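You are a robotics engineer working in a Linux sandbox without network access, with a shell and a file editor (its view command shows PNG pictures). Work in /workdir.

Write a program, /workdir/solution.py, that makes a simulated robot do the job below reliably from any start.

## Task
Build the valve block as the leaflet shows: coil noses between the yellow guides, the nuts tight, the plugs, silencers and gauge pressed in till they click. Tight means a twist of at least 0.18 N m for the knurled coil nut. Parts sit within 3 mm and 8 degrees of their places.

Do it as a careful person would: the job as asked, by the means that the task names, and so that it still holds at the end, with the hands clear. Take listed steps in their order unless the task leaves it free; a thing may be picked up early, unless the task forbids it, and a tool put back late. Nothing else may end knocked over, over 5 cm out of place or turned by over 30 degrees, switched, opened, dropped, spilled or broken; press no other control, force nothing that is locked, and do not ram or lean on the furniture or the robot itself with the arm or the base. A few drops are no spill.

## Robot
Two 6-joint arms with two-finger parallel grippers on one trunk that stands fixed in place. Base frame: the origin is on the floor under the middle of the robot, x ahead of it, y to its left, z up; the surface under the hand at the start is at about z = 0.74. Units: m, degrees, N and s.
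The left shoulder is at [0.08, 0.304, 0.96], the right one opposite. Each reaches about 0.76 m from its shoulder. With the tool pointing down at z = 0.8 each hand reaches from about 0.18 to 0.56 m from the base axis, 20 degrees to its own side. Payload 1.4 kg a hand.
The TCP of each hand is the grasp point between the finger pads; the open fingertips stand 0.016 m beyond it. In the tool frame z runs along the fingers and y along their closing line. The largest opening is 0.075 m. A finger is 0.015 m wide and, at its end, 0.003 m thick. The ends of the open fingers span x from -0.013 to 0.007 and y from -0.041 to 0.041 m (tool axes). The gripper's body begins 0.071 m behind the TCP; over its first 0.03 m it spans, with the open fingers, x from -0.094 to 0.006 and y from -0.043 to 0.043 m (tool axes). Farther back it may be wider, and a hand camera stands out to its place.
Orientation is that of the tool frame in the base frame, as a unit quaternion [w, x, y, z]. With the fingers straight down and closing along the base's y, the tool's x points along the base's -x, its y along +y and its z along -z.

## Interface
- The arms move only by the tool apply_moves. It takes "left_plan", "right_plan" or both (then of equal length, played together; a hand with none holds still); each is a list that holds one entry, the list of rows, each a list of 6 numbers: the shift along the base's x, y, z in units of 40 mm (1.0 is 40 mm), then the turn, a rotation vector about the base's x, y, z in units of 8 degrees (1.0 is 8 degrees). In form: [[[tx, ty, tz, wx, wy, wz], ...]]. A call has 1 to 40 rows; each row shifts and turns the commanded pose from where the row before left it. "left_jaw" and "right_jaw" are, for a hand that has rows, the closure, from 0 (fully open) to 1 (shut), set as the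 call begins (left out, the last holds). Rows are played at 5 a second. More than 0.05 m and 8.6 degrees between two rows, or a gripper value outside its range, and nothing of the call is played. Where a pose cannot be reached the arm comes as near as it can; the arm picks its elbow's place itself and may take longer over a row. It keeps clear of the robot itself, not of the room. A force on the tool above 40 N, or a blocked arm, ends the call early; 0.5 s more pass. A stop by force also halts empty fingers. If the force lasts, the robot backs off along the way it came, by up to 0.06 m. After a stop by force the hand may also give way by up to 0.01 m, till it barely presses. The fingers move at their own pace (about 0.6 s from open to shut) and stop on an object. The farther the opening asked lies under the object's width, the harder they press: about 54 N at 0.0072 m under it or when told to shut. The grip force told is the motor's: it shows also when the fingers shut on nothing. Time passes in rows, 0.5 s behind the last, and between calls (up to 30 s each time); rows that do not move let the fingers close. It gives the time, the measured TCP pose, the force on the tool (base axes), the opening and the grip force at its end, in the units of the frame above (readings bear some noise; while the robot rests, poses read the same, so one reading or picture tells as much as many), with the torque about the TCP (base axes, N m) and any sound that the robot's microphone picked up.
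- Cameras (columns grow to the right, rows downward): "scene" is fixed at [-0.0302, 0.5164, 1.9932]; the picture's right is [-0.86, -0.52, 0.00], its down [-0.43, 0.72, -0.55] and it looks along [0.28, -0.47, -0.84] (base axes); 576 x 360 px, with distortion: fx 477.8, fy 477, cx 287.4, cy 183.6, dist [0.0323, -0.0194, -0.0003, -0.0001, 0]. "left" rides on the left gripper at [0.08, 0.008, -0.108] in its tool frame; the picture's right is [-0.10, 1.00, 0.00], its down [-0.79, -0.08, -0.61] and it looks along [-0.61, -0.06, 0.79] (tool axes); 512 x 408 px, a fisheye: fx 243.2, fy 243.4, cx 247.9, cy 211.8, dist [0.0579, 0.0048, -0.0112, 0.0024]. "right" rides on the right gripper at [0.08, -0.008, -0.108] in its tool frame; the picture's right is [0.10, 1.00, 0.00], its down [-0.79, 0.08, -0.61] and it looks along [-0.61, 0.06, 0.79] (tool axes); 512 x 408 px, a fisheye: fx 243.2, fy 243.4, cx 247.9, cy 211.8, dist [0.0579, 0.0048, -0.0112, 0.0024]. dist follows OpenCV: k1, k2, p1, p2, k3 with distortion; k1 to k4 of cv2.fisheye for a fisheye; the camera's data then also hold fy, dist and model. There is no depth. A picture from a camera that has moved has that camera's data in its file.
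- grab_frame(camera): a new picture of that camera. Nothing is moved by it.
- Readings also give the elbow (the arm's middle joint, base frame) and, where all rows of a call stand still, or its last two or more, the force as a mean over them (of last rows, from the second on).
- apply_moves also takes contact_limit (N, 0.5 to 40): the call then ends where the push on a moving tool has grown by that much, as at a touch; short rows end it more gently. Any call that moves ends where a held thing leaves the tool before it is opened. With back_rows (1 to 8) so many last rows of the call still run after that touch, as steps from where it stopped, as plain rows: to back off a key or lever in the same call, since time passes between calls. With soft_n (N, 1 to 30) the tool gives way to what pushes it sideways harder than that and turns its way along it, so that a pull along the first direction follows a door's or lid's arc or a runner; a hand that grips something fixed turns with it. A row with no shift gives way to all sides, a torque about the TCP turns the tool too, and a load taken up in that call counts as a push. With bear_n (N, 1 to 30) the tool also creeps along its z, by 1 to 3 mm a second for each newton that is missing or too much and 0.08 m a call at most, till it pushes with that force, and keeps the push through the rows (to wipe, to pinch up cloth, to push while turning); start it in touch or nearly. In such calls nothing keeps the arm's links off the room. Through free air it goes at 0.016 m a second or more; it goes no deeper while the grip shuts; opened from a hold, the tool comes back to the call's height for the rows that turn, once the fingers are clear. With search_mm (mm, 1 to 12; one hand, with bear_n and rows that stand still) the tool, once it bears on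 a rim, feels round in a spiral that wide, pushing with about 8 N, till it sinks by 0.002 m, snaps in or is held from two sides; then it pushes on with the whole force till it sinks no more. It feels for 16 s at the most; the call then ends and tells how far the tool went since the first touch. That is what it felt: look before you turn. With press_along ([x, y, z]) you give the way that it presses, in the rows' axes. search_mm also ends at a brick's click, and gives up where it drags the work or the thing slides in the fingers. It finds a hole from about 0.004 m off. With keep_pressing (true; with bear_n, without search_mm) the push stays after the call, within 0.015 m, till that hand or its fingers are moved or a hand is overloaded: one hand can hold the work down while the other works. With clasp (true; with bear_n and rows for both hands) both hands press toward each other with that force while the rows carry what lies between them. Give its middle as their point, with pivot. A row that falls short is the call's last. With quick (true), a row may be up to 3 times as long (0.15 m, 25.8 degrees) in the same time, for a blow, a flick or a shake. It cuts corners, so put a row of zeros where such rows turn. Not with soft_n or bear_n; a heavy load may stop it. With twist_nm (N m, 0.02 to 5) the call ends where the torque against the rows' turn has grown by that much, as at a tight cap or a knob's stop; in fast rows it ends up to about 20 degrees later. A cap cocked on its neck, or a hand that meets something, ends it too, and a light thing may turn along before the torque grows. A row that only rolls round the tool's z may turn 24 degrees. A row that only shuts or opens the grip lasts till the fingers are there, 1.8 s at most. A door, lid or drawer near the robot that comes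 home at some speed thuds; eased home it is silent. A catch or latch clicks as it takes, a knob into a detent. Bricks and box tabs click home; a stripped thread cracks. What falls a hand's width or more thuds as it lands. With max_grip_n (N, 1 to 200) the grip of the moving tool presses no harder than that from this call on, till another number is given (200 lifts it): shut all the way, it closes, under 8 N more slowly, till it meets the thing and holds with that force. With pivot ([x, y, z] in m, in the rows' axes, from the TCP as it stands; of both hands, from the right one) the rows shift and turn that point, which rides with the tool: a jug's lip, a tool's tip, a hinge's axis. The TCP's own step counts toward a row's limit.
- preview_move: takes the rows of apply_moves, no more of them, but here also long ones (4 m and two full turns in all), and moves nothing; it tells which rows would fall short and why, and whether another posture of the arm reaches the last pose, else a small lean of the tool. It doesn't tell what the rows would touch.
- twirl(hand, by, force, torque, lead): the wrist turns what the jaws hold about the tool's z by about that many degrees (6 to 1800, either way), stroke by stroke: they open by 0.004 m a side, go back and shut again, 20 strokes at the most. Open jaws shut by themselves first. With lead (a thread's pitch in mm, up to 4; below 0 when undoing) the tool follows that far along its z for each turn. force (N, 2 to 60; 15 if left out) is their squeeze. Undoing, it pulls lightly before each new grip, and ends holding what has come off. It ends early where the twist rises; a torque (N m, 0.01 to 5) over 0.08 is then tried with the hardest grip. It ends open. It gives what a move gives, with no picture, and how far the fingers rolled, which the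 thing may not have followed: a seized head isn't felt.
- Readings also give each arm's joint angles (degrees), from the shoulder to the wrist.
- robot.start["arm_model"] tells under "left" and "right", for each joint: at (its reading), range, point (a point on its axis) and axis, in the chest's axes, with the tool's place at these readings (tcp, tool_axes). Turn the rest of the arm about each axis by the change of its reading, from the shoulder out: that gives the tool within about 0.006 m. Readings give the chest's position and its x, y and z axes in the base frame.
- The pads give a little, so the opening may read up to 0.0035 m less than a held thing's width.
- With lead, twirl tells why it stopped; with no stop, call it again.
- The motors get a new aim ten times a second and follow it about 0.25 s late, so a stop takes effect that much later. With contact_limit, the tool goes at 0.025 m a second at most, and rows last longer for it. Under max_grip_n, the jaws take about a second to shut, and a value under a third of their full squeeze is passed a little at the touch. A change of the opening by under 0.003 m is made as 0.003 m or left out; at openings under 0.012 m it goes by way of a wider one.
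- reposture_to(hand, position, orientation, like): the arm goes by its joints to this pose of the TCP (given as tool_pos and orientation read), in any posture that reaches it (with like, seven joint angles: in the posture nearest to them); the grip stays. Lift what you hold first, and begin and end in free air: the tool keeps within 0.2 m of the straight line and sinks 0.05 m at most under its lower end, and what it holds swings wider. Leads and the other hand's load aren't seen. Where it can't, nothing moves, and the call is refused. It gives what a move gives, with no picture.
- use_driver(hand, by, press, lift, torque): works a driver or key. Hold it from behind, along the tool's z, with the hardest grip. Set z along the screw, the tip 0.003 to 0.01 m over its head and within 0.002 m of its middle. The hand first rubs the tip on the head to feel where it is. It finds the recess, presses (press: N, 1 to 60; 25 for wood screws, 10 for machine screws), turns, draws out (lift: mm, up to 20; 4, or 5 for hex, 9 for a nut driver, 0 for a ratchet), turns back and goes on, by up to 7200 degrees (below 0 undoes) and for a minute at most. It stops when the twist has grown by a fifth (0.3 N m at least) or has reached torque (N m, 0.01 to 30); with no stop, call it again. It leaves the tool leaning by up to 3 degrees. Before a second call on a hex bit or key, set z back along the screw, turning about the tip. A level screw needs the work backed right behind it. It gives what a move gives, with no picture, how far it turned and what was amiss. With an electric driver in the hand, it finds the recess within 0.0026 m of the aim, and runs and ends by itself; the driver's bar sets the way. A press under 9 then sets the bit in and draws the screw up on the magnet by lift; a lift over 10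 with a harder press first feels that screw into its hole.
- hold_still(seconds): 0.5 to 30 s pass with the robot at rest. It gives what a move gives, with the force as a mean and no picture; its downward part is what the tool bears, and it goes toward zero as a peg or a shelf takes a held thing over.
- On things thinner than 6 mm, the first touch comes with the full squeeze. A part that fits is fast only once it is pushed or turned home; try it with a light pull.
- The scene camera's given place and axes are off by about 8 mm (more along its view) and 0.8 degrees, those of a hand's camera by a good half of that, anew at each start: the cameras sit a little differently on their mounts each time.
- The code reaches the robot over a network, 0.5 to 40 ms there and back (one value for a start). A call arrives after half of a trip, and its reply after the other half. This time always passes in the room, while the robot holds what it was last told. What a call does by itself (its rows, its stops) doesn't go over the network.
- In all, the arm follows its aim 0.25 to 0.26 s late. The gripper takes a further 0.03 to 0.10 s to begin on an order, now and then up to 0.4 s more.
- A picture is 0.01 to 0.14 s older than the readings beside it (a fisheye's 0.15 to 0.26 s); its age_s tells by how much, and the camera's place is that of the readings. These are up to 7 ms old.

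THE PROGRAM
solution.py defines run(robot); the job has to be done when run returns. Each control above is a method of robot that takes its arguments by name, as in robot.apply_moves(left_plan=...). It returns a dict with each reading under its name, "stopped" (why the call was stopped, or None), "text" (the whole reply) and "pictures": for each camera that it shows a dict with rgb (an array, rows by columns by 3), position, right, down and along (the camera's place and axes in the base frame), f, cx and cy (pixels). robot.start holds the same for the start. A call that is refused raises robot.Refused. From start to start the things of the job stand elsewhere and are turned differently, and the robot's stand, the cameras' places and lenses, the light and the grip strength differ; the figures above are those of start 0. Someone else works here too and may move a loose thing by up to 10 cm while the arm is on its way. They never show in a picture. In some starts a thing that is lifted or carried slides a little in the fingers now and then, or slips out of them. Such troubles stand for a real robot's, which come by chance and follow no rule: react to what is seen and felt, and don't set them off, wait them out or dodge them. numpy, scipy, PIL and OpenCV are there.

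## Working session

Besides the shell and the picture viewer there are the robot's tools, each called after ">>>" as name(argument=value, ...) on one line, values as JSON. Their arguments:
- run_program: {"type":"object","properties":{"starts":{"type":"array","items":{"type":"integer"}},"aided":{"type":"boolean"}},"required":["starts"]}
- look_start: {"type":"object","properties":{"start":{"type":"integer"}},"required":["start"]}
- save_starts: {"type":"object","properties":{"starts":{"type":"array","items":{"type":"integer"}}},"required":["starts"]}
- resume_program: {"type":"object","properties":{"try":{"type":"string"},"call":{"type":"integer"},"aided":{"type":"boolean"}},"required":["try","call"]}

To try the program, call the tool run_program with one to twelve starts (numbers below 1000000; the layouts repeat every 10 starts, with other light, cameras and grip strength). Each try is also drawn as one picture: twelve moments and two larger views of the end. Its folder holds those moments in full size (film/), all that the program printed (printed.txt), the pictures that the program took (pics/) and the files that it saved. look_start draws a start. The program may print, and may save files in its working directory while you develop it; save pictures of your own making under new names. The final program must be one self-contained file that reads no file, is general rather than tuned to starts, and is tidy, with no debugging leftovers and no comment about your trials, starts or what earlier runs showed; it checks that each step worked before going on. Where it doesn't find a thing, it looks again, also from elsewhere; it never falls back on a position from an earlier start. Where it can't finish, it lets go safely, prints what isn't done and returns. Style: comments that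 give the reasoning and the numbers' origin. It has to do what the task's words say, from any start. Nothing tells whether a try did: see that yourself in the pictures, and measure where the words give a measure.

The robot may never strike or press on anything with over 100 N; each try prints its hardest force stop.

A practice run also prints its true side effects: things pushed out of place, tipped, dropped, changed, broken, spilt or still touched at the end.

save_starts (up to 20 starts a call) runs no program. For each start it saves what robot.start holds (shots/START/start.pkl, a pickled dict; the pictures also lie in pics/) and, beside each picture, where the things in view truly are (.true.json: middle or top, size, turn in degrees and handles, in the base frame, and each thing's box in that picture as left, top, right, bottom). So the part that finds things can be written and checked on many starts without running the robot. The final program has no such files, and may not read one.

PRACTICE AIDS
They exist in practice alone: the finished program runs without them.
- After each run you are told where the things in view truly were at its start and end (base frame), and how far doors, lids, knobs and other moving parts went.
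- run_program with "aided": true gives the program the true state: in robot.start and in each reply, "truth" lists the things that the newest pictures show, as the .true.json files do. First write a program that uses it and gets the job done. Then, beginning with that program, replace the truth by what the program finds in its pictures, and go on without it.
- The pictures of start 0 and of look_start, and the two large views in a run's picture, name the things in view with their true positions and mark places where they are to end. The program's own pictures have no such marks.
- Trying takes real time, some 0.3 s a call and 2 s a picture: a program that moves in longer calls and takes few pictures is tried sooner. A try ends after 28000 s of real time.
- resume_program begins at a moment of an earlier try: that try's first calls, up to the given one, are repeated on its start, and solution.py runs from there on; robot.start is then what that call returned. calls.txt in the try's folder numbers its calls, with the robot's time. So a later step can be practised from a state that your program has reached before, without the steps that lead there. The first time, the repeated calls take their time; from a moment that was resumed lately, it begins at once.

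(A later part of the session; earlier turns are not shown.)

```bash
cd /workdir; cat src/25_search.py src/30_things.py
```

```text
# ---------------------------------------------------------------------------
# Finding things by their colours.  Edges give a place to a fraction of a
# millimetre, but only from nearby; colours find it from anywhere.
# ---------------------------------------------------------------------------

def tones(rgb):
    """Brightness and two colour ratios as logarithms, so that shade changes only the first."""
    log = np.log(rgb + 15)
    return np.stack([log.mean(-1), log[..., 0] - log[..., 2], log[..., 1] - (log[..., 0] + log[..., 2]) / 2], -1)


# A surface is a material seen either as a wall (even number) or from above (odd).
# The hand's shadow takes up to 0.3 off the brightness, and walls take on some of the bench's blue.
SURFACE_TONES = tones(np.stack([WALL_PALETTE, PALETTE], 1).reshape(-1, 3)) - (0.15, 0, 0)
SURFACE_SPREAD = np.stack([np.maximum(TONE_SPREAD, (0.3, 0.08, 0.025)), np.maximum(TONE_SPREAD, (0.3, 0, 0))], 1).reshape(-1, 3)


def surface_of(material, normal):
    return 2 * material + (normal[..., 2] > 0.5)


def likeness(tone, surface):
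    """The density of these tones on that surface; long tails allow for glints and shadows."""
    spread = SURFACE_SPREAD[surface]
    return (1 + (((tone - SURFACE_TONES[surface]) / spread) ** 2).sum(-1) / 8) ** -5.5 / spread.prod(-1)


def commonness(tone):
    """The density of these tones on any surface at all."""
    return np.mean([likeness(tone, s) for s in range(len(SURFACE_TONES))], axis=0) + 2


def search(view, scene, shape, places, reach, cell, count=4):
    """The best matches, as (score, pose), of the shape shifted level from any of these poses.

    The picture is flattened onto the level of the shape's middle, where a shift of the
    thing is a shift of its image.  `scene` is what else is known to be there.  The score
    is the mean gain in log likelihood over the thing's pixels, times their area in mm^2.
    """
    eye = view.pose[:3, 3]
    middle = np.mean([carry(p, UP * shape.height / 2) for p in places], axis=0)
    corners = np.vstack([carry(p, shape.corners) for p in places])
    if eye[2] < corners[:, 2].max() + 15:
        return []
    cover = eye + (corners - eye) * ((middle[2] - eye[2]) / (corners[:, 2:] - eye[2])) - middle
    half, slide = np.ceil(np.abs(cover[:, :2]).max(0) / cell).astype(int) + 3, int(np.ceil(reach / cell))
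    x, y = (np.arange(-n - slide, n + slide + 1) * cell for n in half)
    ground = middle + np.stack([*np.meshgrid(x, y, indexing="ij"), np.zeros((len(x), len(y)))], -1)
    pixels, rays = view.project(ground), unit(ground - eye)
    tone, seen = tones(view.sample(pixels, view.rgb)), view.sees(pixels)
    depth, material, normal, _ = cast(view, scene, rays.reshape(-1, 3))
    known, common = likeness(tone, surface_of(material, normal).reshape(seen.shape)), commonness(tone)
    seen &= depth.reshape(seen.shape) > norm(ground - eye) - 1.5 * shape.bound

    @functools.lru_cache(None)
    def evidence(surface):
        """Without the thing, a pixel shows the known scene or something unknown, at even odds."""
        like = known if surface is None else likeness(tone, surface)
        return (np.log((0.9 * like + 0.1 * common) / (0.5 * known + 0.5 * common)) * seen).astype(np.float32)

    window = rays[slide:len(x) - slide, slide:len(y) - slide]
    matches = []
    for place in places:
        turn = place[:3, :3]
        distance, material, normal = shape.cast((eye - place[:3, 3]) @ turn, window.reshape(-1, 3) @ turn)
        inside = np.isfinite(distance).reshape(window.shape[:2]).astype(np.uint8)
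        surfaces = surface_of(material, normal @ turn.T).reshape(inside.shape)
        masks = {s: inside * (surfaces == s) for s in np.unique(surfaces[inside > 0])}
        masks[None] = cv2.dilate(inside, np.ones((7, 7))) - cv2.dilate(inside, np.ones((3, 3)))
        score = sum(cv2.matchTemplate(evidence(s), mask.astype(np.float32), cv2.TM_CCORR) for s, mask in masks.items())
        peaks = np.argwhere(score == cv2.dilate(score, np.ones((7, 7))))
        for i, j in peaks[np.argsort(-score[tuple(peaks.T)])[:count]]:
            matches.append((score[i, j] * cell ** 2, shifted(place, ((i - slide) * cell, (j - slide) * cell, 0))))
    return sorted(matches, key=lambda match: -match[0])


def distinct(matches, distance, angle, count):
    """The best matches that differ from each other in place or in turn."""
    kept = []
    for score, place in matches:
        gaps = [difference(place, other) for _, other in kept]
        if all(norm(gap[:3]) > distance or norm(gap[3:]) > angle for gap in gaps):
            kept.append((score, place))
            if len(kept) == count:
                break
    return kept
# ---------------------------------------------------------------------------
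# The things of the job, measured from close-up pictures.  Each has its origin
# in the middle of its foot; a coil has it on the axis of its bore.  The feet
# are chamfered, so that their edges show a little above the origin.
# ---------------------------------------------------------------------------

VALVES = (-58.0, 0.0, 58.0)      # x of the three valves along the manifold
STEM_Y, SOCKET_Y = 26.2, -38.0
EXHAUSTS = ((118.3, 3.1), (118.3, 43.1))
GAUGE_PORT = (-118.1, 22.1)
NESTS = (-60.0, 0.0, 60.0)       # x of the places along a holder
HOLDER_PLATE = slab(0, 0, 88, 64, (1.5, 10), "grey")
LEAFLET_ON_STAND = pose((0, 0, 6), rotation((0, 30 * DEG, 0)))
BENCH_TOP = 740.0


def well(x, y, outer, inner, z, material):
    """The four walls of a rectangular socket."""
    mid, half = np.add(outer, inner) / 2, np.subtract(outer, inner) / 2
    return ([slab(x + s * mid[0], y, half[0], outer[1], z, material) for s in (-1, 1)]
            + [slab(x, y + s * mid[1], outer[0], half[1], z, material) for s in (-1, 1)])


def manifold_solids():
    solids = [slab(0, 0, 150, 66, (0, 10), "plate"),
              box((-86.9, 86.9), (-57.1, -10.6), (10, 41), "grey"),
              box((-94.4, 94.4), (-10.6, 56.5), (10, 40.7), "alu"),
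              box((-137.5, 137.5), (-10.6, 56.5), (10, 32.5), "alu"),
              rod(*GAUGE_PORT, 9.5, (32.5, 44.3), "brass"), rod(*GAUGE_PORT, 9.5, (44.3, 47), "black"),
              rod(*GAUGE_PORT, 6, mark(47), "hole")]
    solids += [rod(x, -43.1, 4, mark(13.1), "alu") for x in (-125.1, 125.1)]
    for port in EXHAUSTS:
        solids += [rod(*port, 8.5, (32.5, 45.7), "brass"), rod(*port, 8.6, (45.7, 46.2), "blue"),
                   rod(*port, 3.85, mark(46.2), "hole")]
    for x in VALVES:
        solids += [box((x - 15.7, x + 15.7), (-8.3, 53.5), (40.7, 62.7), "alu"),
                   rod(x, STEM_Y, 4.7, (62.7, 87.4), "steel"), rod(x, STEM_Y, 4.2, (87.4, 101.4), "steel")]
        solids += [slab(x + s * 10.2, 4.6, 2.25, 4.8, (62.7, 71.3), "yellow") for s in (-1, 1)]
        solids += [rod(x + s * 10, 49, 1.3, mark(63), "hole") for s in (-1, 1)]
        solids += well(x, SOCKET_Y, (10.3, 7.3), (7.3, 4.3), (41, 49.3), "black")
    return solids


def fittings_holder_solids():
    solids = [HOLDER_PLATE]
    for x in NESTS:
        solids += well(x, -35.8, (11, 8), (8.2, 5.1), (10, 17.8), "grey")
        solids.append(rod(x, 30.5, 9.2 if x > 0 else 8.3, (10, 24.5), "grey"))
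    return solids


SHAPES = {
    "manifold": Shape(manifold_solids()),
    "fittings holder": Shape(fittings_holder_solids()),
    "solenoid holder": Shape([HOLDER_PLATE] + [rod(x, y, 3.6, (10, 18), "grey") for x in NESTS for y in (-35.5, 36)]),
    "holder": Shape([HOLDER_PLATE]),
    "leaflet": Shape([slab(1, 0, 1, 211, (0, 302), "white")]),
    "coil": Shape([box((-11.8, 11.8), (-14.9, 14.8), (0.7, 30), "black"), box((-7, 7), (-26.8, -14.9), (0.5, 21.8), "grey"),
                   rod(0, 0, 5.4, mark(30), "hole")]
                  + [box(mark(s * 11.8), (-10.1, 10.1), (7.9, 24.3), "label") for s in (-1, 1)]),
    "nut": Shape([rod(0, 0, 12.2, (4.3, 16), "yellow"), rod(0, 0, 8.5, (0, 4.3), "yellow"),
                  rod(0, 0, 4.3, mark(16), "hole")]),
    "plug": Shape([slab(0, 0, 10.3, 7.5, (8.8, 27.9), "orange"), slab(0, 0, 7, 3.8, (0.9, 8.8), "black"),
                   rod(0, 0, 3, mark(29.3), "lamp")]),
    "silencer": Shape([rod(0, 0, 7.7, (19.2, 44.9), "white"), rod(0, 0, 7.8, (14.2, 19.2), "blue"),
                       rod(0, 0, 3.8, (0.6, 14.2), "blue")]),
    "gauge": Shape([rod(0, 0, 18.6, (22.7, 42.5), "black"), rod(0, 0, 18.5, mark(42.5), "white"),
                    rod(0, 0, 4.8, (0.9, 22.7), "brass")]),
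}
```

```bash
cd /workdir; cat src/40_kinematics.py src/45_hand.py src/50_arm.py
```

```text
# ---------------------------------------------------------------------------
# The arm's geometry.  Joint angles (rad) are: azimuth, three pitches, the
# wrist's lean out of the arm's plane, and the roll.  Everything takes stacks.
# ---------------------------------------------------------------------------

# From robot.start["arm_model"]: link lengths, the forearm's kink, and the TCP
# as seen from the point where the last two axes cross.
SHOULDER_OUT, UPPER_ARM, FOREARM, WRIST_DROP, KINK = 20.0, 264.0, 252.2, 74.0, 13.76 * DEG
TCP_FROM_WRIST = np.array([44.0, 0.0, 166.0])
JOINT_LOW = np.array([-140, -88, 24, -88, -88, -118]) * DEG     # the elbow is kept 10 degrees short of straight
JOINT_HIGH = np.array([140, 118, 175, 88, 88, 118]) * DEG


def _plane(azimuth):
    c, s = np.cos(azimuth), np.sin(azimuth)
    return np.stack([c, s, 0 * c], -1), np.stack([-s, c, 0 * c], -1)


def _pitched(out, pitch):
    return out * np.sin(pitch)[..., None] + UP * np.cos(pitch)[..., None]


def forward(shoulder, q):
    """The tool's pose, and a point on each joint's axis with its direction."""
    q = np.moveaxis(np.asarray(q, float), -1, 0)
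    out, side = _plane(q[0])
    pitch = q[1] + q[2] + q[3]
    root = shoulder + SHOULDER_OUT * out
    elbow = root + UPPER_ARM * _pitched(out, q[1])
    knuckle = elbow + FOREARM * _pitched(out, q[1] + q[2] - KINK)
    ahead, back = _pitched(out, pitch), _pitched(out, pitch + np.pi / 2)
    wrist = knuckle + WRIST_DROP * ahead
    z = ahead * np.cos(q[4])[..., None] + side * np.sin(q[4])[..., None]
    x = back * np.cos(q[5])[..., None] + np.cross(z, back) * np.sin(q[5])[..., None]
    tool = np.zeros(q.shape[1:] + (4, 4))
    tool[..., :3, :] = np.stack([x, np.cross(z, x), z, wrist + TCP_FROM_WRIST[0] * x + TCP_FROM_WRIST[2] * z], -1)
    tool[..., 3, 3] = 1
    points = np.stack([shoulder + 0 * out, root, elbow, knuckle, wrist, wrist], -2)
    return tool, points, np.stack([UP + 0 * out, side, side, side, -back, z], -2)


def joints_for(shoulder, tool):
    """Elbow-up joint angles for tool poses; out of reach, the elbow's is beyond its range."""
    x, z = tool[..., :3, 0], tool[..., :3, 2]
    wrist = tool[..., :3, 3] - tool[..., :3, :3] @ TCP_FROM_WRIST - shoulder
    azimuth = np.arctan2(wrist[..., 1], wrist[..., 0])
    out, side = _plane(azimuth)
    lean = np.arcsin(np.clip((z * side).sum(-1), -1, 1))
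    pitch = np.arctan2((z * out).sum(-1), z[..., 2]) % (2 * np.pi)
    back = _pitched(out, pitch + np.pi / 2)
    roll = np.arctan2((x * np.cross(z, back)).sum(-1), (x * back).sum(-1))
    span = wrist - SHOULDER_OUT * out - WRIST_DROP * _pitched(out, pitch)
    cosine = ((span ** 2).sum(-1) - UPPER_ARM ** 2 - FOREARM ** 2) / (2 * UPPER_ARM * FOREARM)
    bend = np.arccos(np.clip(cosine, -1, 1)) - np.maximum(cosine - 1, 0)
    upper = (np.arctan2((span * out).sum(-1), span[..., 2])
             - np.arctan2(FOREARM * np.sin(bend), UPPER_ARM + FOREARM * np.cos(bend)))
    return np.stack([azimuth, upper, bend + KINK, pitch - upper - bend - KINK, lean, roll], -1)


def within_limits(q):
    """The nearest allowed angles; an elbow that is bent more keeps the wrist's direction and the hand's pitch."""
    short = np.maximum(JOINT_LOW[2] - q[..., 2:3], 0)
    return np.clip(q + short * (0, -0.49, 1, -0.51, 0, 0), JOINT_LOW, JOINT_HIGH)


def jacobian(points, axes, at):
    """Shift of the point `at` (first three rows) and turn (last three) per radian of each joint."""
    return np.swapaxes(np.concatenate([np.cross(axes, at[..., None, :] - points), axes], -1), -1, -2)


class Calibration:
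    """Where the tool truly is for given joint readings, learnt from what the camera sees.

    The readings' error is nearly all a constant offset of each joint, together with a shift
    and lean of the whole arm.  About 0.7 mm and 0.15 degrees remain, which `local` takes
    up around the place of the last picture.
    """

    PRIOR = np.r_[np.array([8, 2, 2, 3, 3, 3]) * DEG, 40, 40, 8, 0.7 * DEG, 0.7 * DEG]
    REMAINDER = np.diag(np.r_[[0.8] * 3, [0.17 * DEG] * 3] ** 2)

    def __init__(self, shoulder, mount):
        self.shoulder, self.mount = shoulder, mount
        self.error, self.covariance = np.zeros(11), np.diag(self.PRIOR ** 2)
        self.base, self.local = np.eye(4), np.eye(4)
        self.sightings = []

    def tool(self, q):
        return self.local @ self.base @ forward(self.shoulder, q + self.error[:6])[0]

    def joints(self, tool):
        return joints_for(self.shoulder, inverse(self.local @ self.base) @ tool) - self.error[:6]

    def _camera(self, q):
        """The camera's pose without `local`, and how it moves with each error."""
        tool, points, axes = forward(self.shoulder, q + self.error[:6])
        camera = tool @ self.mount
        lean = jacobian(np.tile(self.shoulder, (2, 1)), np.eye(3)[:2], camera[:3, 3])
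        return self.base @ camera, np.c_[jacobian(points, axes, camera[:3, 3]), np.eye(6)[:, :3], lean]

    def camera(self, q):
        """The camera's likeliest pose and its covariance."""
        camera, rows = self._camera(q)
        return self.local @ camera, rows @ self.covariance @ rows.T + self.REMAINDER

    def cameras(self, postures):
        """The camera's poses in nearby postures, and their joint covariance.

        They share nearly all of their error; each has little of its own but the first joint's backlash.
        """
        poses, rows = zip(*map(self._camera, postures))
        pivot = np.tile(poses[0][:3, 3], (3, 1))
        shared = np.vstack([np.c_[np.eye(6)[:, :3], jacobian(pivot, np.eye(3), place[:3, 3])] for place in poses])
        own = [spread([0.15] * 3, [0.04] * 3) + np.outer(row[:, 0], row[:, 0]) * (0.1 * DEG) ** 2 for row in rows]
        return [self.local @ place for place in poses], shared @ spread([3] * 3, [0.3] * 3) @ shared.T + block_diag(*own)

    def learn(self, q, camera, information):
        """Take in a camera pose that a picture gave, and fit the errors to all such sightings."""
        weight = information @ np.linalg.inv(np.eye(6) + self.REMAINDER @ information)
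        # Near repeats tell nothing new; the newest stands for them.
        self.sightings = [s for s in self.sightings if np.abs(s[0] - q).max() > 4 * DEG] + [(q, camera, weight)]
        for _ in range(3):
            normal = np.diag(self.PRIOR ** -2)
            gradient = -normal @ self.error
            for joints, seen, weight in self.sightings:
                expected, rows = self._camera(joints)
                miss = difference(seen, expected)
                trust = weight / (1 + miss @ weight @ miss / 200) if len(self.sightings) > 4 else weight
                normal, gradient = normal + rows.T @ trust @ rows, gradient + rows.T @ trust @ miss
            self.covariance = np.linalg.inv(normal)
            self.error = self.error + self.covariance @ gradient
            self.base = shifted(turned(np.eye(4), np.r_[self.error[9:], 0], self.shoulder), self.error[6:9])
        self.local = camera @ inverse(self._camera(q)[0])
# ---------------------------------------------------------------------------
# The hand as its own camera sees it.  Figures are the right hand's, in the tool
# frame, measured from pictures at several openings; the left is its mirror image.
# ---------------------------------------------------------------------------

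FULL_OPENING = 75.0
# Corners of a finger, with y counted outward from its pad.
TIP, KNEE = np.array([7.38, 2.73, 15.5]), np.array([7.4, 7.51, -11.66])
HIP, ROOT = np.array([7.87, 24.48, -53.9]), np.array([9.97, 22.57, -62.22])
BACK_TIP, BACK_ROOT = np.array([-4.98, -0.46, 13.19]), np.array([-52.25, 2.36, -38.28])
# Edges of the open gripper's rack and housing that show between the fingers.
HOUSING_EDGES = np.array([[[9.38, -6.39, -64.82], [9.21, -24.59, -64.69]],
                          [[7.45, -2.67, -73.77], [5.51, -2.5, -70.16]],
                          [[1.01, 9.33, -70.64], [1.96, -1.84, -71.12]]])


def on_finger(points, opening, finger):
    return (np.asarray(points, float) + (0, opening / 2, 0)) * (1, finger, 1)


def between(a, b, count):
    return a + np.linspace(0, 1, count)[:, None] * (np.asarray(b) - a)


def hand_outline(mirror):
    """Points on the open hand's outline, with directions such that the dark side is the same."""
    lines = [(*edge, count, 1) for edge, count in zip(HOUSING_EDGES, (8, 4, 6))]
    for finger in (1, -1):
        tip, knee, hip, root, back, heel = on_finger([TIP, KNEE, HIP, ROOT, BACK_TIP, BACK_ROOT], FULL_OPENING, finger)
        lines += [(tip, knee, 8, -finger), (knee, hip, 10, -finger), (hip, root, 3, -finger),
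                  (0.85 * heel + 0.15 * back, back, 12, -finger)]
    flip = np.array([1, mirror, 1])
    return (np.vstack([between(a, b, count + 2)[1:-1] for a, b, count, _ in lines]) * flip,
            np.vstack([np.tile(unit(b - a) * sense * mirror, (count, 1)) for a, b, count, sense in lines]) * flip)


def find_mount(pictures, nominal, mirror):
    """The camera's true pose in the tool frame, from where the open fingers show in its pictures."""
    views = [View(picture) for picture in pictures]
    points, along = hand_outline(mirror)
    steps = np.arange(-12, 12.1, 1.5)
    shifts = np.stack(np.meshgrid(steps, steps, steps), -1).reshape(-1, 3)
    contrast = 0
    for view in views:
        view.pose = nominal
        across = unit(view.project(points + 0.5 * along) - view.project(points)) @ QUARTER_TURN
        pixels, light = view.project(points - shifts[:, None]), np.log(view.image[..., 0] + 10)
        contrast += np.clip(view.sample(pixels + 2.5 * across, light) - view.sample(pixels - 2.5 * across, light),
                            -0.2, 0.5).mean(1)
    offset = np.r_[shifts[contrast.argmax()], 0, 0, 0]
    # The mounts scatter by about 4 mm and half a degree.
    prior = np.diag(1 / np.array([4, 4, 4, 0.008, 0.008, 0.008]) ** 2)
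    for reach in (5, 3, 2, 1.5, 1.5):
        terms = []
        for view in views:
            view.pose = moved(nominal, offset)
            terms.append(edge_terms(view, points, along, np.tile([80.0, 0, 0], (len(points), 1)), reach))
        miss, clear, gain = (np.concatenate(term) for term in zip(*terms))
        rows = -np.c_[gain, np.cross(np.tile(points, (len(views), 1)) - views[0].pose[:3, 3], gain)]
        offset = offset + robust_step(rows, miss, 4 * clear / len(views), reach, prior, offset)[0]
    return moved(nominal, offset)


def hide_hand(view, mount, opening):
    """Take the hand's own pixels, and a rim of 2 px, out of what the view may use."""
    waist = np.array([-28, 1, KNEE[2]])
    pieces = [[(10, y, z) for y in (-62, 62) for z in (-62, -140)] + [(-94, y, -62) for y in (-62, 62)]]
    for finger in (1, -1):
        pieces += [on_finger([TIP, KNEE, TIP * (1, 0, 1), KNEE * (1, 0, 1), BACK_TIP + (0, 0, 2.5), waist], opening, finger),
                   on_finger([KNEE, HIP, ROOT, KNEE * (1, 0, 1), ROOT * (1, 0, 1), waist, (-74, 3, ROOT[2])], opening, finger)]
    hand = np.zeros(view.free.shape, np.uint8)
    for corners in map(np.array, pieces):
        points = np.vstack([between(a, b, 5) for a in corners for b in corners])
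        cv2.fillConvexPoly(hand, cv2.convexHull(np.rint(view.project_local(carry(inverse(mount), points))).astype(np.int32)), 1)
    view.free &= cv2.dilate(hand, cv2.getStructuringElement(cv2.MORPH_ELLIPSE, (5, 5))) == 0
# ---------------------------------------------------------------------------
# Moving an arm.  In plain rows the joints act as known springs, so a force can
# be set by where the command is put.
# ---------------------------------------------------------------------------

class Trouble(Exception):
    """A step did not come off; the job looks again and plans anew."""


# N mm per rad, from the force read while a hand was led against the bench.
JOINT_STIFFNESS = np.array([80, 80, 80, 10, 10, 10]) * 1000.0
FULL_SQUEEZE = 200      # this number lifts the limit on the grip


def hand_down(azimuth, tilt):
    """The tool's axes with a level closing line, the fingers tilted from straight down toward an azimuth."""
    return rotation(UP * azimuth) @ rotation((0, -tilt, 0)) @ np.diag([-1.0, 1.0, -1.0])


class Arm:
    def __init__(self, robot, side):
        self.robot, self.side = robot, side
        self.mirror = 1 if side == "right" else -1
        model = robot.start["arm_model"][side]
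        self.shoulder = 1000 * (np.array(robot.start["chest position"]) + (*model["point"][0][:2], model["point"][1][2]))
        # The part in the fingers, and its pose in the tool frame: now, and as it was taken.
        self.held, self.grip, self.first_grip = None, None, None
        self.gain, self.heard = None, ""
        self._read(robot.start)
        self.first_picture = robot.start["pictures"][side]
        self.calibration = Calibration(self.shoulder, inverse(self.reading) @ View(self.first_picture).pose)
        self.rebase()

    def _call(self, control, **arguments):
        try:
            reply = control(**arguments)
        except self.robot.Refused as refusal:
            raise Trouble(f"refused: {refusal}") from None
        self._read(reply)
        return reply

    def _read(self, reply):
        w, x, y, z = reply[self.side + "_orientation"]
        self.reading = pose(1000 * np.array(reply[self.side + "_tool_pos"]), Rotation.from_quat([x, y, z, w]).as_matrix())
        self.q = joints_for(self.shoulder, self.reading)
        self.opening = 1000 * reply[self.side + "_width"]
        self.force = np.array(reply[self.side + "_wrist_force"])
        self.joint_angles = reply[self.side + "_joint angles"]
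        self.heard += " ".join(line for line in reply["text"].splitlines() if line.startswith("heard"))
        if self.held:
            self.held.pose = self.tool @ self.grip

    def rebase(self):
        """Rows are steps from the command, which is not told; sending the arm to where it is makes it known."""
        self.command = self.reading
        x, y, z, w = Rotation.from_matrix(self.command[:3, :3]).as_quat()
        self._call(self.robot.reposture_to, hand=self.side, position=list(self.command[:3, 3] / 1000),
                   orientation=[w, x, y, z], like=self.joint_angles)

    @property
    def tool(self):
        return self.calibration.tool(self.q)

    @property
    def aim(self):
        """The commanded joint angles."""
        return joints_for(self.shoulder, self.command)

    def play(self, path, opening=None, **options):
        """Command these joint angles, one set to a row; too long a step is split.

        Gives False where a limit on the twist ended the move; any other stop is trouble.
        """
        poses = [self.command]
        for goal in forward(self.shoulder, within_limits(np.array(path)))[0]:
            start, step = poses[-1], difference(goal, poses[-1])
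            count = int(max(norm(step[:3]) / 45, norm(step[3:]) / (8.4 * DEG))) + 1
            poses += [blend(start, goal, (k + 1) / count) for k in range(count)]
        if opening is not None:
            options[self.side + "_jaw"] = float(np.clip(1 - opening / FULL_OPENING, 0, 1))
        for first in range(0, len(poses) - 1, 40):
            batch = poses[first:first + 41]
            rows = [(difference(b, a) / np.repeat([40, 8 * DEG], 3)).round(7).tolist() for a, b in zip(batch, batch[1:])]
            stopped = self._call(self.robot.apply_moves, **{self.side + "_plan": [rows]}, **options)["stopped"]
            self.command = batch[-1]
            if stopped:
                self.rebase()
            # No part is as thin as 10 mm where it is held.
            if self.held and self.opening < 10:
                self.held.state, self.held = "lost", None
                raise Trouble("the part slipped out of the fingers")
            if stopped and "torque grew" in stopped:
                return False
            if stopped:
                raise Trouble(stopped)
        return True

    def set_opening(self, opening, squeeze=FULL_SQUEEZE):
        self.play([self.q], opening, max_grip_n=squeeze)

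    def line(self, *goals, step=10.0):
        """Joint angles along straight lines from the tool's pose through these, `step` mm apart."""
        start, tools = self.tool, []
        for goal in goals:
            way = difference(goal, start)
            count = int(max(norm(way[:3]), 200 * norm(way[3:])) / step) + 1
            tools += [blend(start, goal, (k + 1) / count) for k in range(count)]
            start = goal
        return self.calibration.joints(np.array(tools))

    def glide(self, *goals, step=10.0, opening=None):
        """Two still rows at the end let the arm come to rest before a picture is taken."""
        path = self.line(*goals, step=step)
        self.play([*path, path[-1], path[-1]], opening)

    def settle(self, goal, point, across, along, tries=4):
        """Bring a point of the tool frame within these distances (level, upright) of its goal.

        The joints stick and slip by about a millimetre, so this takes a few goes.
        """
        for _ in range(tries):
            miss = carry(goal, point) - carry(self.tool, point)
            if norm(miss[:2]) < across and abs(miss[2]) < along:
                return
            wanted = self.calibration.joints(goal)
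            self.play([wanted + np.clip(self.aim - self.q, -0.8 * DEG, 0.8 * DEG)] * 2)

    def bearing(self, q, force):
        """The command at which the held part's foot, at joint angles q, pushes down with this force."""
        tool, points, axes = forward(self.shoulder, q + self.calibration.error[:6])
        return q - force * jacobian(points, axes, carry(tool, self.grip[:3, 3]))[2] / JOINT_STIFFNESS

    def press(self, goal, force, step=2.0):
        """Lower the held part to this pose of the tool, push with a force, and ease off to 2 N.

        The joints that move it sideways keep their strain, so that they stay put.
        """
        path = self.line(goal, step=step) + np.clip(self.aim - self.q, -0.3 * DEG, 0.3 * DEG) * (1, 0, 0, 0, 1, 1)
        forces = [*np.linspace(0, force, int(force / 4) + 3)[1:], force, force, force, force / 2 + 1, 2, 2]
        self.play([*path, *(self.bearing(path[-1], f) for f in forces)])

    def holds_fast(self):
        """Whether the held part stays down under a light pull: 14 mm of command, about 6 N."""
        q, start = self.q, self.tool[2, 3]
        pull = 14 / (self.calibration.tool(self.bearing(q, -1))[2, 3] - start)
        self.play([self.bearing(q, -share * pull) for share in (0.2, 0.4, 0.6, 0.8, 1, 1, 1)])
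        fast = self.tool[2, 3] - start < 3.5
        self.play([self.q] * 2)
        return fast

    def feel_in(self, force, reach):
        """Let the robot feel for the hole under the held part and push it in with this force."""
        down = -UP @ (self.calibration.local @ self.calibration.base)[:3, :3]
        self._call(self.robot.apply_moves, **{self.side + "_plan": [[[0] * 6] * 3]}, bear_n=force, search_mm=reach,
                   press_along=down.tolist())
        self.rebase()

    def picture(self):
        return self.robot.grab_frame(camera=self.side)["pictures"][self.side]

    def meet_camera(self, pictures):
        """Learn the camera's colours from a picture of the bench, and its place from the open fingers."""
        self.gain = View(pictures[0]).gain
        self.calibration.mount = find_mount([self.first_picture, *pictures], self.calibration.mount, self.mirror)

    def view(self, picture, q, opening):
        """The picture with its camera where the calibration puts it, and that place's covariance."""
        view = View(picture, self.gain)
        hide_hand(view, self.calibration.mount, opening)
        view.q = q
        view.pose, covariance = self.calibration.camera(q)
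        return view, covariance
```

```bash
cd /workdir; cat src/60_world.py
```

```text
# ---------------------------------------------------------------------------
# What is where.  The manifold is bolted down and ties the two arms' pictures
# together; all else is loose and is fitted anew in every picture.
# ---------------------------------------------------------------------------

STOCK = {"solenoid holder": {"coil": 3, "nut": 3}, "fittings holder": {"plug": 3, "silencer": 2, "gauge": 1}}
# The y of each kind's row of places on its holder.
ROWS = {"coil": 36.0, "nut": -35.5, "plug": -35.8, "silencer": 30.5, "gauge": 30.5}
# After what turn about its own axis a part looks the same; 0 for a round one.
PERIOD = {"coil": 2 * np.pi, "nut": 0, "plug": np.pi, "silencer": 0, "gauge": 0}
# The ways a part can come to rest, as turns (degrees) from upright about its own x and y.
# The nut and the gauge can also lean on their rim and their shank.
RESTS = {kind: [pose(matrix=rotation(np.r_[turn, 0] * DEG)) for turn in [(0, 0), *turns, (0, 180)]] for kind, turns in {
    "coil": [(0, 90), (0, -90), (-90, 0), (90, 0)], "nut": [(0, 38), (0, 90)], "plug": [(0, 90), (90, 0)],
    "silencer": [(0, 90)], "gauge": [(0, 60), (0, 90)]}.items()}
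# Heights of the level faces that a part can rest on: valves, block, its ends, plates and bench.
FLOORS = BENCH_TOP + np.array([62.7, 41, 32.5, 10, 0])
# Rightly placed, a model finds over 0.6 of its edge points; wrongly, under 0.3, or half
# where one corner of a holder fits.
MATCHED, HOLDER_MATCHED = 0.45, 0.55
LEVEL = spread((4, 4, 0), (0, 0, 2))
MAP_CELL = 10.0
MAP = np.stack(np.meshgrid(np.arange(200, 800, MAP_CELL), np.arange(-900, 901, MAP_CELL), [BENCH_TOP], indexing="ij"), -1)[:, :, 0]


def attitudes(kind, rests, step):
    """The part in each of these rests and at every turn that looks different, its middle at the origin."""
    shape, found = SHAPES[kind], []
    for rest in rests:
        period = PERIOD[kind] if abs(rest[2, 2]) > 0.99 else 2 * np.pi
        found += [upright(0, 0, 0, a) @ rest @ pose(-UP * shape.height / 2) for a in np.arange(0, period or 1e-3, step * DEG)]
    return found


def at_level(shape, place, level):
    """The pose, raised or lowered till the shape's lowest point is at this height."""
    return shifted(place, UP * (level + shape.depth(place[2, :3]) - place[2, 3]))


def within_work_area(point):
    return MAP[0, 0, 0] < point[0] < MAP[-1, 0, 0]


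class World:
    def __init__(self):
        self.manifold, self.leaflet = None, None
        self.holders, self.parts = [], []
        self.bare = np.zeros(MAP.shape[:2], bool)      # where bare bench has been seen

    def scene(self, *without):
        return [b for b in (self.manifold, self.leaflet, *self.holders, *self.parts)
                if b and b not in without and b.state != "lost"]

    def loose(self, kind=None):
        return [part for part in self.parts if part.state == "loose" and kind in (None, part.name)]

    def missing(self, kind):
        """A lost part of this kind; one that was never seen is taken to have been on its holder."""
        if not any((part.name, part.state) == (kind, "lost") for part in self.parts):
            home = next((holder for holder in self.holders if kind in STOCK.get(holder.name, ())), self.manifold)
            self.parts.append(Body(kind, SHAPES[kind], home.pose))
            self.parts[-1].state = "lost"
        return next(part for part in self.parts if (part.name, part.state) == (kind, "lost"))

    def holder_under(self, point):
        """No part is so slim that it could stand on the bench within 4 mm of a holder."""
        for holder in self.holders:
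            if (np.abs(carry(inverse(holder.pose), point)[:2]) < holder.shape.half[0, :2] + 4).all():
                return holder
        return None

    def riders(self, holder):
        return [part for part in self.loose() if self.holder_under(part.middle) is holder]

    def floor_at(self, point):
        shape, spot = self.manifold.shape, carry(inverse(self.manifold.pose), point)
        under = (np.abs(spot - shape.middle) < shape.half)[:, :2].all(1) & (shape.half[:, :2].min(1) > 12)
        return BENCH_TOP + max([10 * bool(self.holder_under(point)), *shape.high[under, 2]])

    def find_manifold(self, view, around, yaws, reach):
        """Its pose as this view has it, with the camera's height and lean put right; or None."""
        shape, camera = SHAPES["manifold"], view.pose
        for _, place in distinct(search(view, [], shape, [around @ upright(0, 0, 0, a) for a in yaws], reach, 6), 30, 0.4, 6):
            finer = search(view, [], shape, [place @ upright(0, 0, 0, a * DEG) for a in (-8, -4, 0, 4, 8)], 24, 3)
            body = Body("manifold", shape, finer[0][1])
            share, count, information = fit(view, [body], {body: FIXED}, spread([15] * 3, [4] * 3), (6, 5, 4, 3, 2, 1.5))
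            if share[body] > 0.55 and count[body] > 300:
                return body.pose, information
            view.pose = camera
        return None

    def anchor(self, arm, view, q):
        """Calibrate an arm from a view of the manifold, which is first searched for."""
        if self.manifold:
            found = self.find_manifold(view, self.manifold.pose, np.array([-10, 0, 10]) * DEG, 100)
        else:
            found = self.find_manifold(view, upright(500, 0, BENCH_TOP), np.arange(0, 360, 10) * DEG, 380)
        if found:
            self.manifold = self.manifold or Body("manifold", SHAPES["manifold"], found[0])
            change = self.manifold.pose @ inverse(found[0])
            view.pose, turn = change @ view.pose, block_diag(change[:3, :3], change[:3, :3])
            arm.calibration.learn(q, view.pose, turn @ found[1] @ turn.T)
        return bool(found)

    def find_leaflet(self, views):
        """The leaflet is white just inside its border and darker just outside."""
        def border(grow):
            half, top = 211 + grow, 302 + grow
            return carry(LEAFLET_ON_STAND, np.vstack([between((0, -half, -grow), np.array((0, half, -grow)), 24)] + [
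                between((0, s * half, 0), np.array((0, s * half, top)), 12) for s in (-1, 1)]))

        best = np.array([720.0, self.manifold.position[1], 0.0])
        for span, grow in (((160, 240, 16 * DEG), 14), ((25, 35, 4 * DEG), 4)):
            trials = best + span * np.stack(np.meshgrid(*(np.linspace(-1, 1, n) for n in (21, 21, 7))), -1).reshape(-1, 3)
            places, score = np.array([upright(x, y, BENCH_TOP, yaw) for x, y, yaw in trials]), 0
            for view in views:
                inner, outer = (view.project(border(g) @ np.swapaxes(places[:, :3, :3], 1, 2) + places[:, None, :3, 3])
                                for g in (-grow, grow))
                step = np.log((view.sample(inner, view.rgb)[..., 0] + 15) / (view.sample(outer, view.rgb)[..., 0] + 15))
                white = view.sample(inner, view.rgb)[..., 0] > 135
                score = score + (np.clip(step, -0.3, 0.5) * (white & view.sees(inner) & view.sees(outer))).sum(1)
            best = trials[score.argmax()]
        if score.max() > 10:
            self.leaflet = Body("leaflet", SHAPES["leaflet"], upright(*best[:2], BENCH_TOP, best[2]) @ LEAFLET_ON_STAND)

    def map_bench(self, view):
        pixels = view.project(MAP)
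        tone = tones(view.sample(pixels, view.rgb))
        self.bare |= view.sees(pixels) & (likeness(tone, 1) > 3 * commonness(tone))

    def bench_sides(self):
        """The y of the bench's right and left ends, as far as they were seen; a wall may stand there."""
        y = MAP[0, self.bare.sum(0) >= 12, 1]
        return (y.min(), y.max()) if len(y) else (-450.0, 450.0)

    def best_fit(self, view, body, matches, covariance, enough):
        """Put the body at the match whose edges fit best; False, and it stays, if none fits well enough."""
        scene, best = self.scene(body) + [body], (0, body.pose)
        for weight, place in matches:
            body.pose = place
            share, count, _ = fit(view, scene, {body: covariance(body)}, reaches=(4, 3, 2, 1.5))
            if share[body] > enough and count[body] >= 20:
                best = max(best, (weight * share[body], body.pose), key=lambda entry: entry[0])
        body.pose = best[1]
        return best[0] > 0

    def find_holder(self, view, holder, around, yaws, reach):
        """Its grey changes much with the light, so its colour only proposes places and the edges decide."""
        matches = search(view, self.scene(holder, *self.parts), holder.shape,
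                         [around @ upright(0, 0, 0, a) for a in yaws], reach, 4)
        # The grey rail along the bench's back looks much like a holder.
        matches = [(score, place) for score, place in matches if score > 1500 and within_work_area(place[:3, 3])
                   and all(norm(place[:3, 3] - other.position) > 120 for other in self.holders if other is not holder)]
        start = holder.pose
        if not self.best_fit(view, holder, [(score ** 0.2, place) for score, place in distinct(matches, 20, 0.3, 5)],
                             lambda body: spread((15, 15, 3), (1, 1, 5)), HOLDER_MATCHED):
            return False
        found, holder.pose = holder.pose, start
        self.move_holder(holder, upright(*found[:2, 3], BENCH_TOP, yaw_of(found)))
        return True

    def find_holders(self, view):
        while len(self.holders) < len(STOCK):
            holder = Body("holder", SHAPES["holder"], np.eye(4))
            if not self.find_holder(view, holder, upright(500, view.pose[1, 3], BENCH_TOP), np.arange(0, 180, 7.5) * DEG, 380):
                break
            self.holders.append(holder)

    def put_to_rest(self, part):
        """Take out the lean and the height that one picture's errors gave a part."""
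        if lean_of(part.pose) < 12 * DEG:
            part.pose = pose(part.middle, rotation(UP * yaw_of(part.pose))) @ pose(-UP * part.shape.height / 2)
            part.pose = at_level(part.shape, part.pose, self.floor_at(part.middle))

    def resting(self, part):
        """How a part may differ from its resting pose: it may lean on a peg or a rim."""
        if lean_of(part.pose) < 12 * DEG:
            return spread((4, 4, 0.4), (3, 3, 8) if part.name == "nut" else (0.7, 0.7, 8), part.pose[:3, :3].T)
        return spread((4, 4, 1.5), (5, 5, 8), part.pose[:3, :3].T)

    def find_part(self, view, part, around, reach, fallen=False):
        """Search for a part within `reach` of a place; what is known to be there cannot be it."""
        scene, matches = self.scene(part), []
        turns = attitudes(part.name, RESTS[part.name], 20) if fallen else attitudes(part.name, RESTS[part.name][:1], 15)
        # The view of a tall thing changes with its place, so the area is searched in tiles.
        tiles = np.arange(-int(reach / 80 + 0.49), int(reach / 80 + 0.49) + 1) * 80
        for x, y in itertools.product(around[0] + tiles, around[1] + tiles):
            middle = np.array([x, y, self.floor_at((x, y, BENCH_TOP))])
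            cell = max(1.2, norm(middle - view.pose[:3, 3]) / 240)
            places = [at_level(part.shape, shifted(turn, middle), middle[2]) for turn in turns]
            matches += search(view, scene, part.shape, places, min(reach, 44), cell, 2)
        matches = [(score, self.grounded(view, part, place)) for score, place in sorted(matches, key=lambda m: -m[0])[:80]
                   if score > 0.5 * part.shape.radius * part.shape.height]
        others = [other.middle for other in self.scene(part) if other.name in PERIOD]
        matches = [(score, place) for score, place in matches if (fallen or place[2, 3] < BENCH_TOP + 12)
                   and all(norm(carry(place, UP * part.shape.height / 2) - other) > 13 for other in others)]
        return self.best_fit(view, part, distinct(matches, 6, 0.6, 10 if fallen else 4), self.resting, MATCHED)

    def grounded(self, view, part, place):
        """The pose, slid along the line of sight onto the first face that can bear it."""
        middle = carry(place, UP * part.shape.height / 2)
        sight = (middle - view.pose[:3, 3]) / (middle[2] - view.pose[2, 3])
        for level in FLOORS:
            slide = sight * (at_level(part.shape, place, level) - place)[2, 3]
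            if self.floor_at(middle + slide) > level - 1:
                break
        return shifted(place, slide)

    def take_stock(self, view, holder):
        """Find the parts that are missing on and round a holder."""
        for kinds in STOCK.values() if holder.name == "holder" else [STOCK[holder.name]]:
            for kind, count in kinds.items():
                while sum(part.name == kind for part in self.parts) < count:
                    part = Body(kind, SHAPES[kind], holder.pose)
                    if not self.find_part(view, part, holder.position, 110):
                        break
                    self.parts.append(part)

    def name_holder(self, holder):
        """Tell from the parts on a holder which one it is and which way round it stands."""
        on_it = self.riders(holder)
        if len(on_it) >= 3:
            holder.name = max(STOCK, key=lambda name: sum(part.name in STOCK[name] for part in on_it))
            holder.shape = SHAPES[holder.name]
            if sum(carry(inverse(holder.pose), part.position)[1] * ROWS[part.name] for part in on_it) < 0:
                holder.pose = holder.pose @ upright(0, 0, 0, np.pi)

    def in_view(self, view, body):
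        """Near enough, and seen steeply enough, for the picture to tell its place to a millimetre."""
        offset = body.middle - view.pose[:3, 3]
        return (norm(offset) < 340 and norm(offset[:2]) < -2 * offset[2]
                and view.sees(view.project(carry(body.pose, body.shape.corners))).any())

    def move_holder(self, holder, place):
        """Move a holder, and with it the parts on it."""
        for part in self.riders(holder):
            part.pose = place @ inverse(holder.pose) @ part.pose
        holder.pose = place

    def track(self, arm, view, covariance):
        """Fit the camera to the manifold, and the holders to the picture; what does not match is left out."""
        camera, known = view.pose, {holder: holder.pose for holder in self.holders if self.in_view(view, holder)}
        for holder in known:
            self.move_holder(holder, shifted(holder.pose, best_shift(view, self.scene(), [holder, *self.riders(holder)], 16)))
        free = {holder: LEVEL for holder in known} | {self.manifold: FIXED}
        for attempt in range(3):
            start = {body: body.pose for body in free}
            share, count, information = fit(view, self.scene(), free, covariance, (7, 5, 3, 2, 1.5))
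            lost = [body for body in free if share[body] < MATCHED and count[body] > 0]
            fitted = {body: body.pose for body in free}
            for body in free:
                body.pose = start[body]
            if not lost:
                for holder in set(free) - {self.manifold}:
                    self.move_holder(holder, fitted[holder])
                arm.calibration.learn(arm.q, view.pose, information)
                return
            view.pose = camera
            for body in lost:
                if body is self.manifold:
                    found = not attempt and count[body] > 300 and self.anchor(arm, view, arm.q)
                    camera = view.pose
                else:
                    self.move_holder(body, known[body])
                    found = not attempt and count[body] > 60 and self.find_holder(view, body, body.pose, np.arange(-40, 41, 8) * DEG, 130)
                if not found:
                    del free[body]
            if not free:
                return

    def check_parts(self, view):
        """Fit the loose parts in view; gives those that are still where they were."""
        near = [part for part in self.loose() if self.in_view(view, part)]
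        if not near:
            return []
        for part in near:
            self.put_to_rest(part)
        before = {part: part.pose for part in near}
        share, count, _ = fit(view, self.scene(), {part: self.resting(part) for part in near}, reaches=(5, 3, 2, 1.5))
        seen = [part for part in near if share[part] > MATCHED + 0.05 and count[part] >= 20]
        for part in set(near) - set(seen):
            part.pose = before[part]
        return seen

    def check_grip(self, arm, view):
        """See how the held part lies between the pads; False if it does not show there.

        One picture tells little along the line of sight.  So the part is taken to lie as it
        was gripped, but for a slide, which its weight makes a downward one.
        """
        part, tool = arm.held, arm.tool
        start, ahead = tool @ arm.first_grip, unit(np.cross(tool[:3, 1], UP))
        axes = start[:3, :3].T @ np.c_[ahead, tool[:3, 1], np.cross(ahead, tool[:3, 1])]
        best = (MATCHED - 0.05, None)
        for forth, down in ((0, 0), (0, 4), (0, 8), (0, -4), (0, 12), (4, 2), (-4, 2), (5, 8), (-5, 8)):
            part.pose = shifted(start, forth * ahead - down * UP)
            share, _, _ = fit(view, self.scene(), {part: spread((0.6, 0.3, 4), (0.3, 2, 0.5), axes)}, reaches=(4, 3, 2, 1.5))
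            best = max(best, (share[part] - 0.02 * abs(forth), part.pose), key=lambda entry: entry[0])
            if best[0] > 0.65:
                break
        if best[1] is not None:
            arm.grip = inverse(tool) @ best[1]
        part.pose = tool @ arm.grip
        return best[1] is not None

    def look(self, arm):
        """Take a picture and bring the world up to date; gives the view and the parts seen in it."""
        view, covariance = arm.view(arm.picture(), arm.q, arm.opening)
        self.track(arm, view, covariance)
        return view, [arm.held] * self.check_grip(arm, view) if arm.held else self.check_parts(view)

    def look_closer(self, arm, views, parts):
        """Add a picture to those of a descent toward these parts, and fit them all together.

        The lines of sight cross, which gives the distance.  Gives each part's share of edges found.
        """
        views.insert(0, arm.view(arm.picture(), arm.q, arm.opening)[0])
        poses, covariance = arm.calibration.cameras([view.q for view in views])
        for view, place in zip(views, poses):
            view.pose = place
        free = {part: self.resting(part) for part in parts} | {self.manifold: FIXED}
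        free |= {holder: LEVEL for holder in self.holders if self.in_view(views[-1], holder)}
        share, _, information = fit(views[0], self.scene(), free, covariance, (5, 3, 2, 1.5), views[1:])
        arm.calibration.learn(arm.q, views[0].pose, information)
        return share
```

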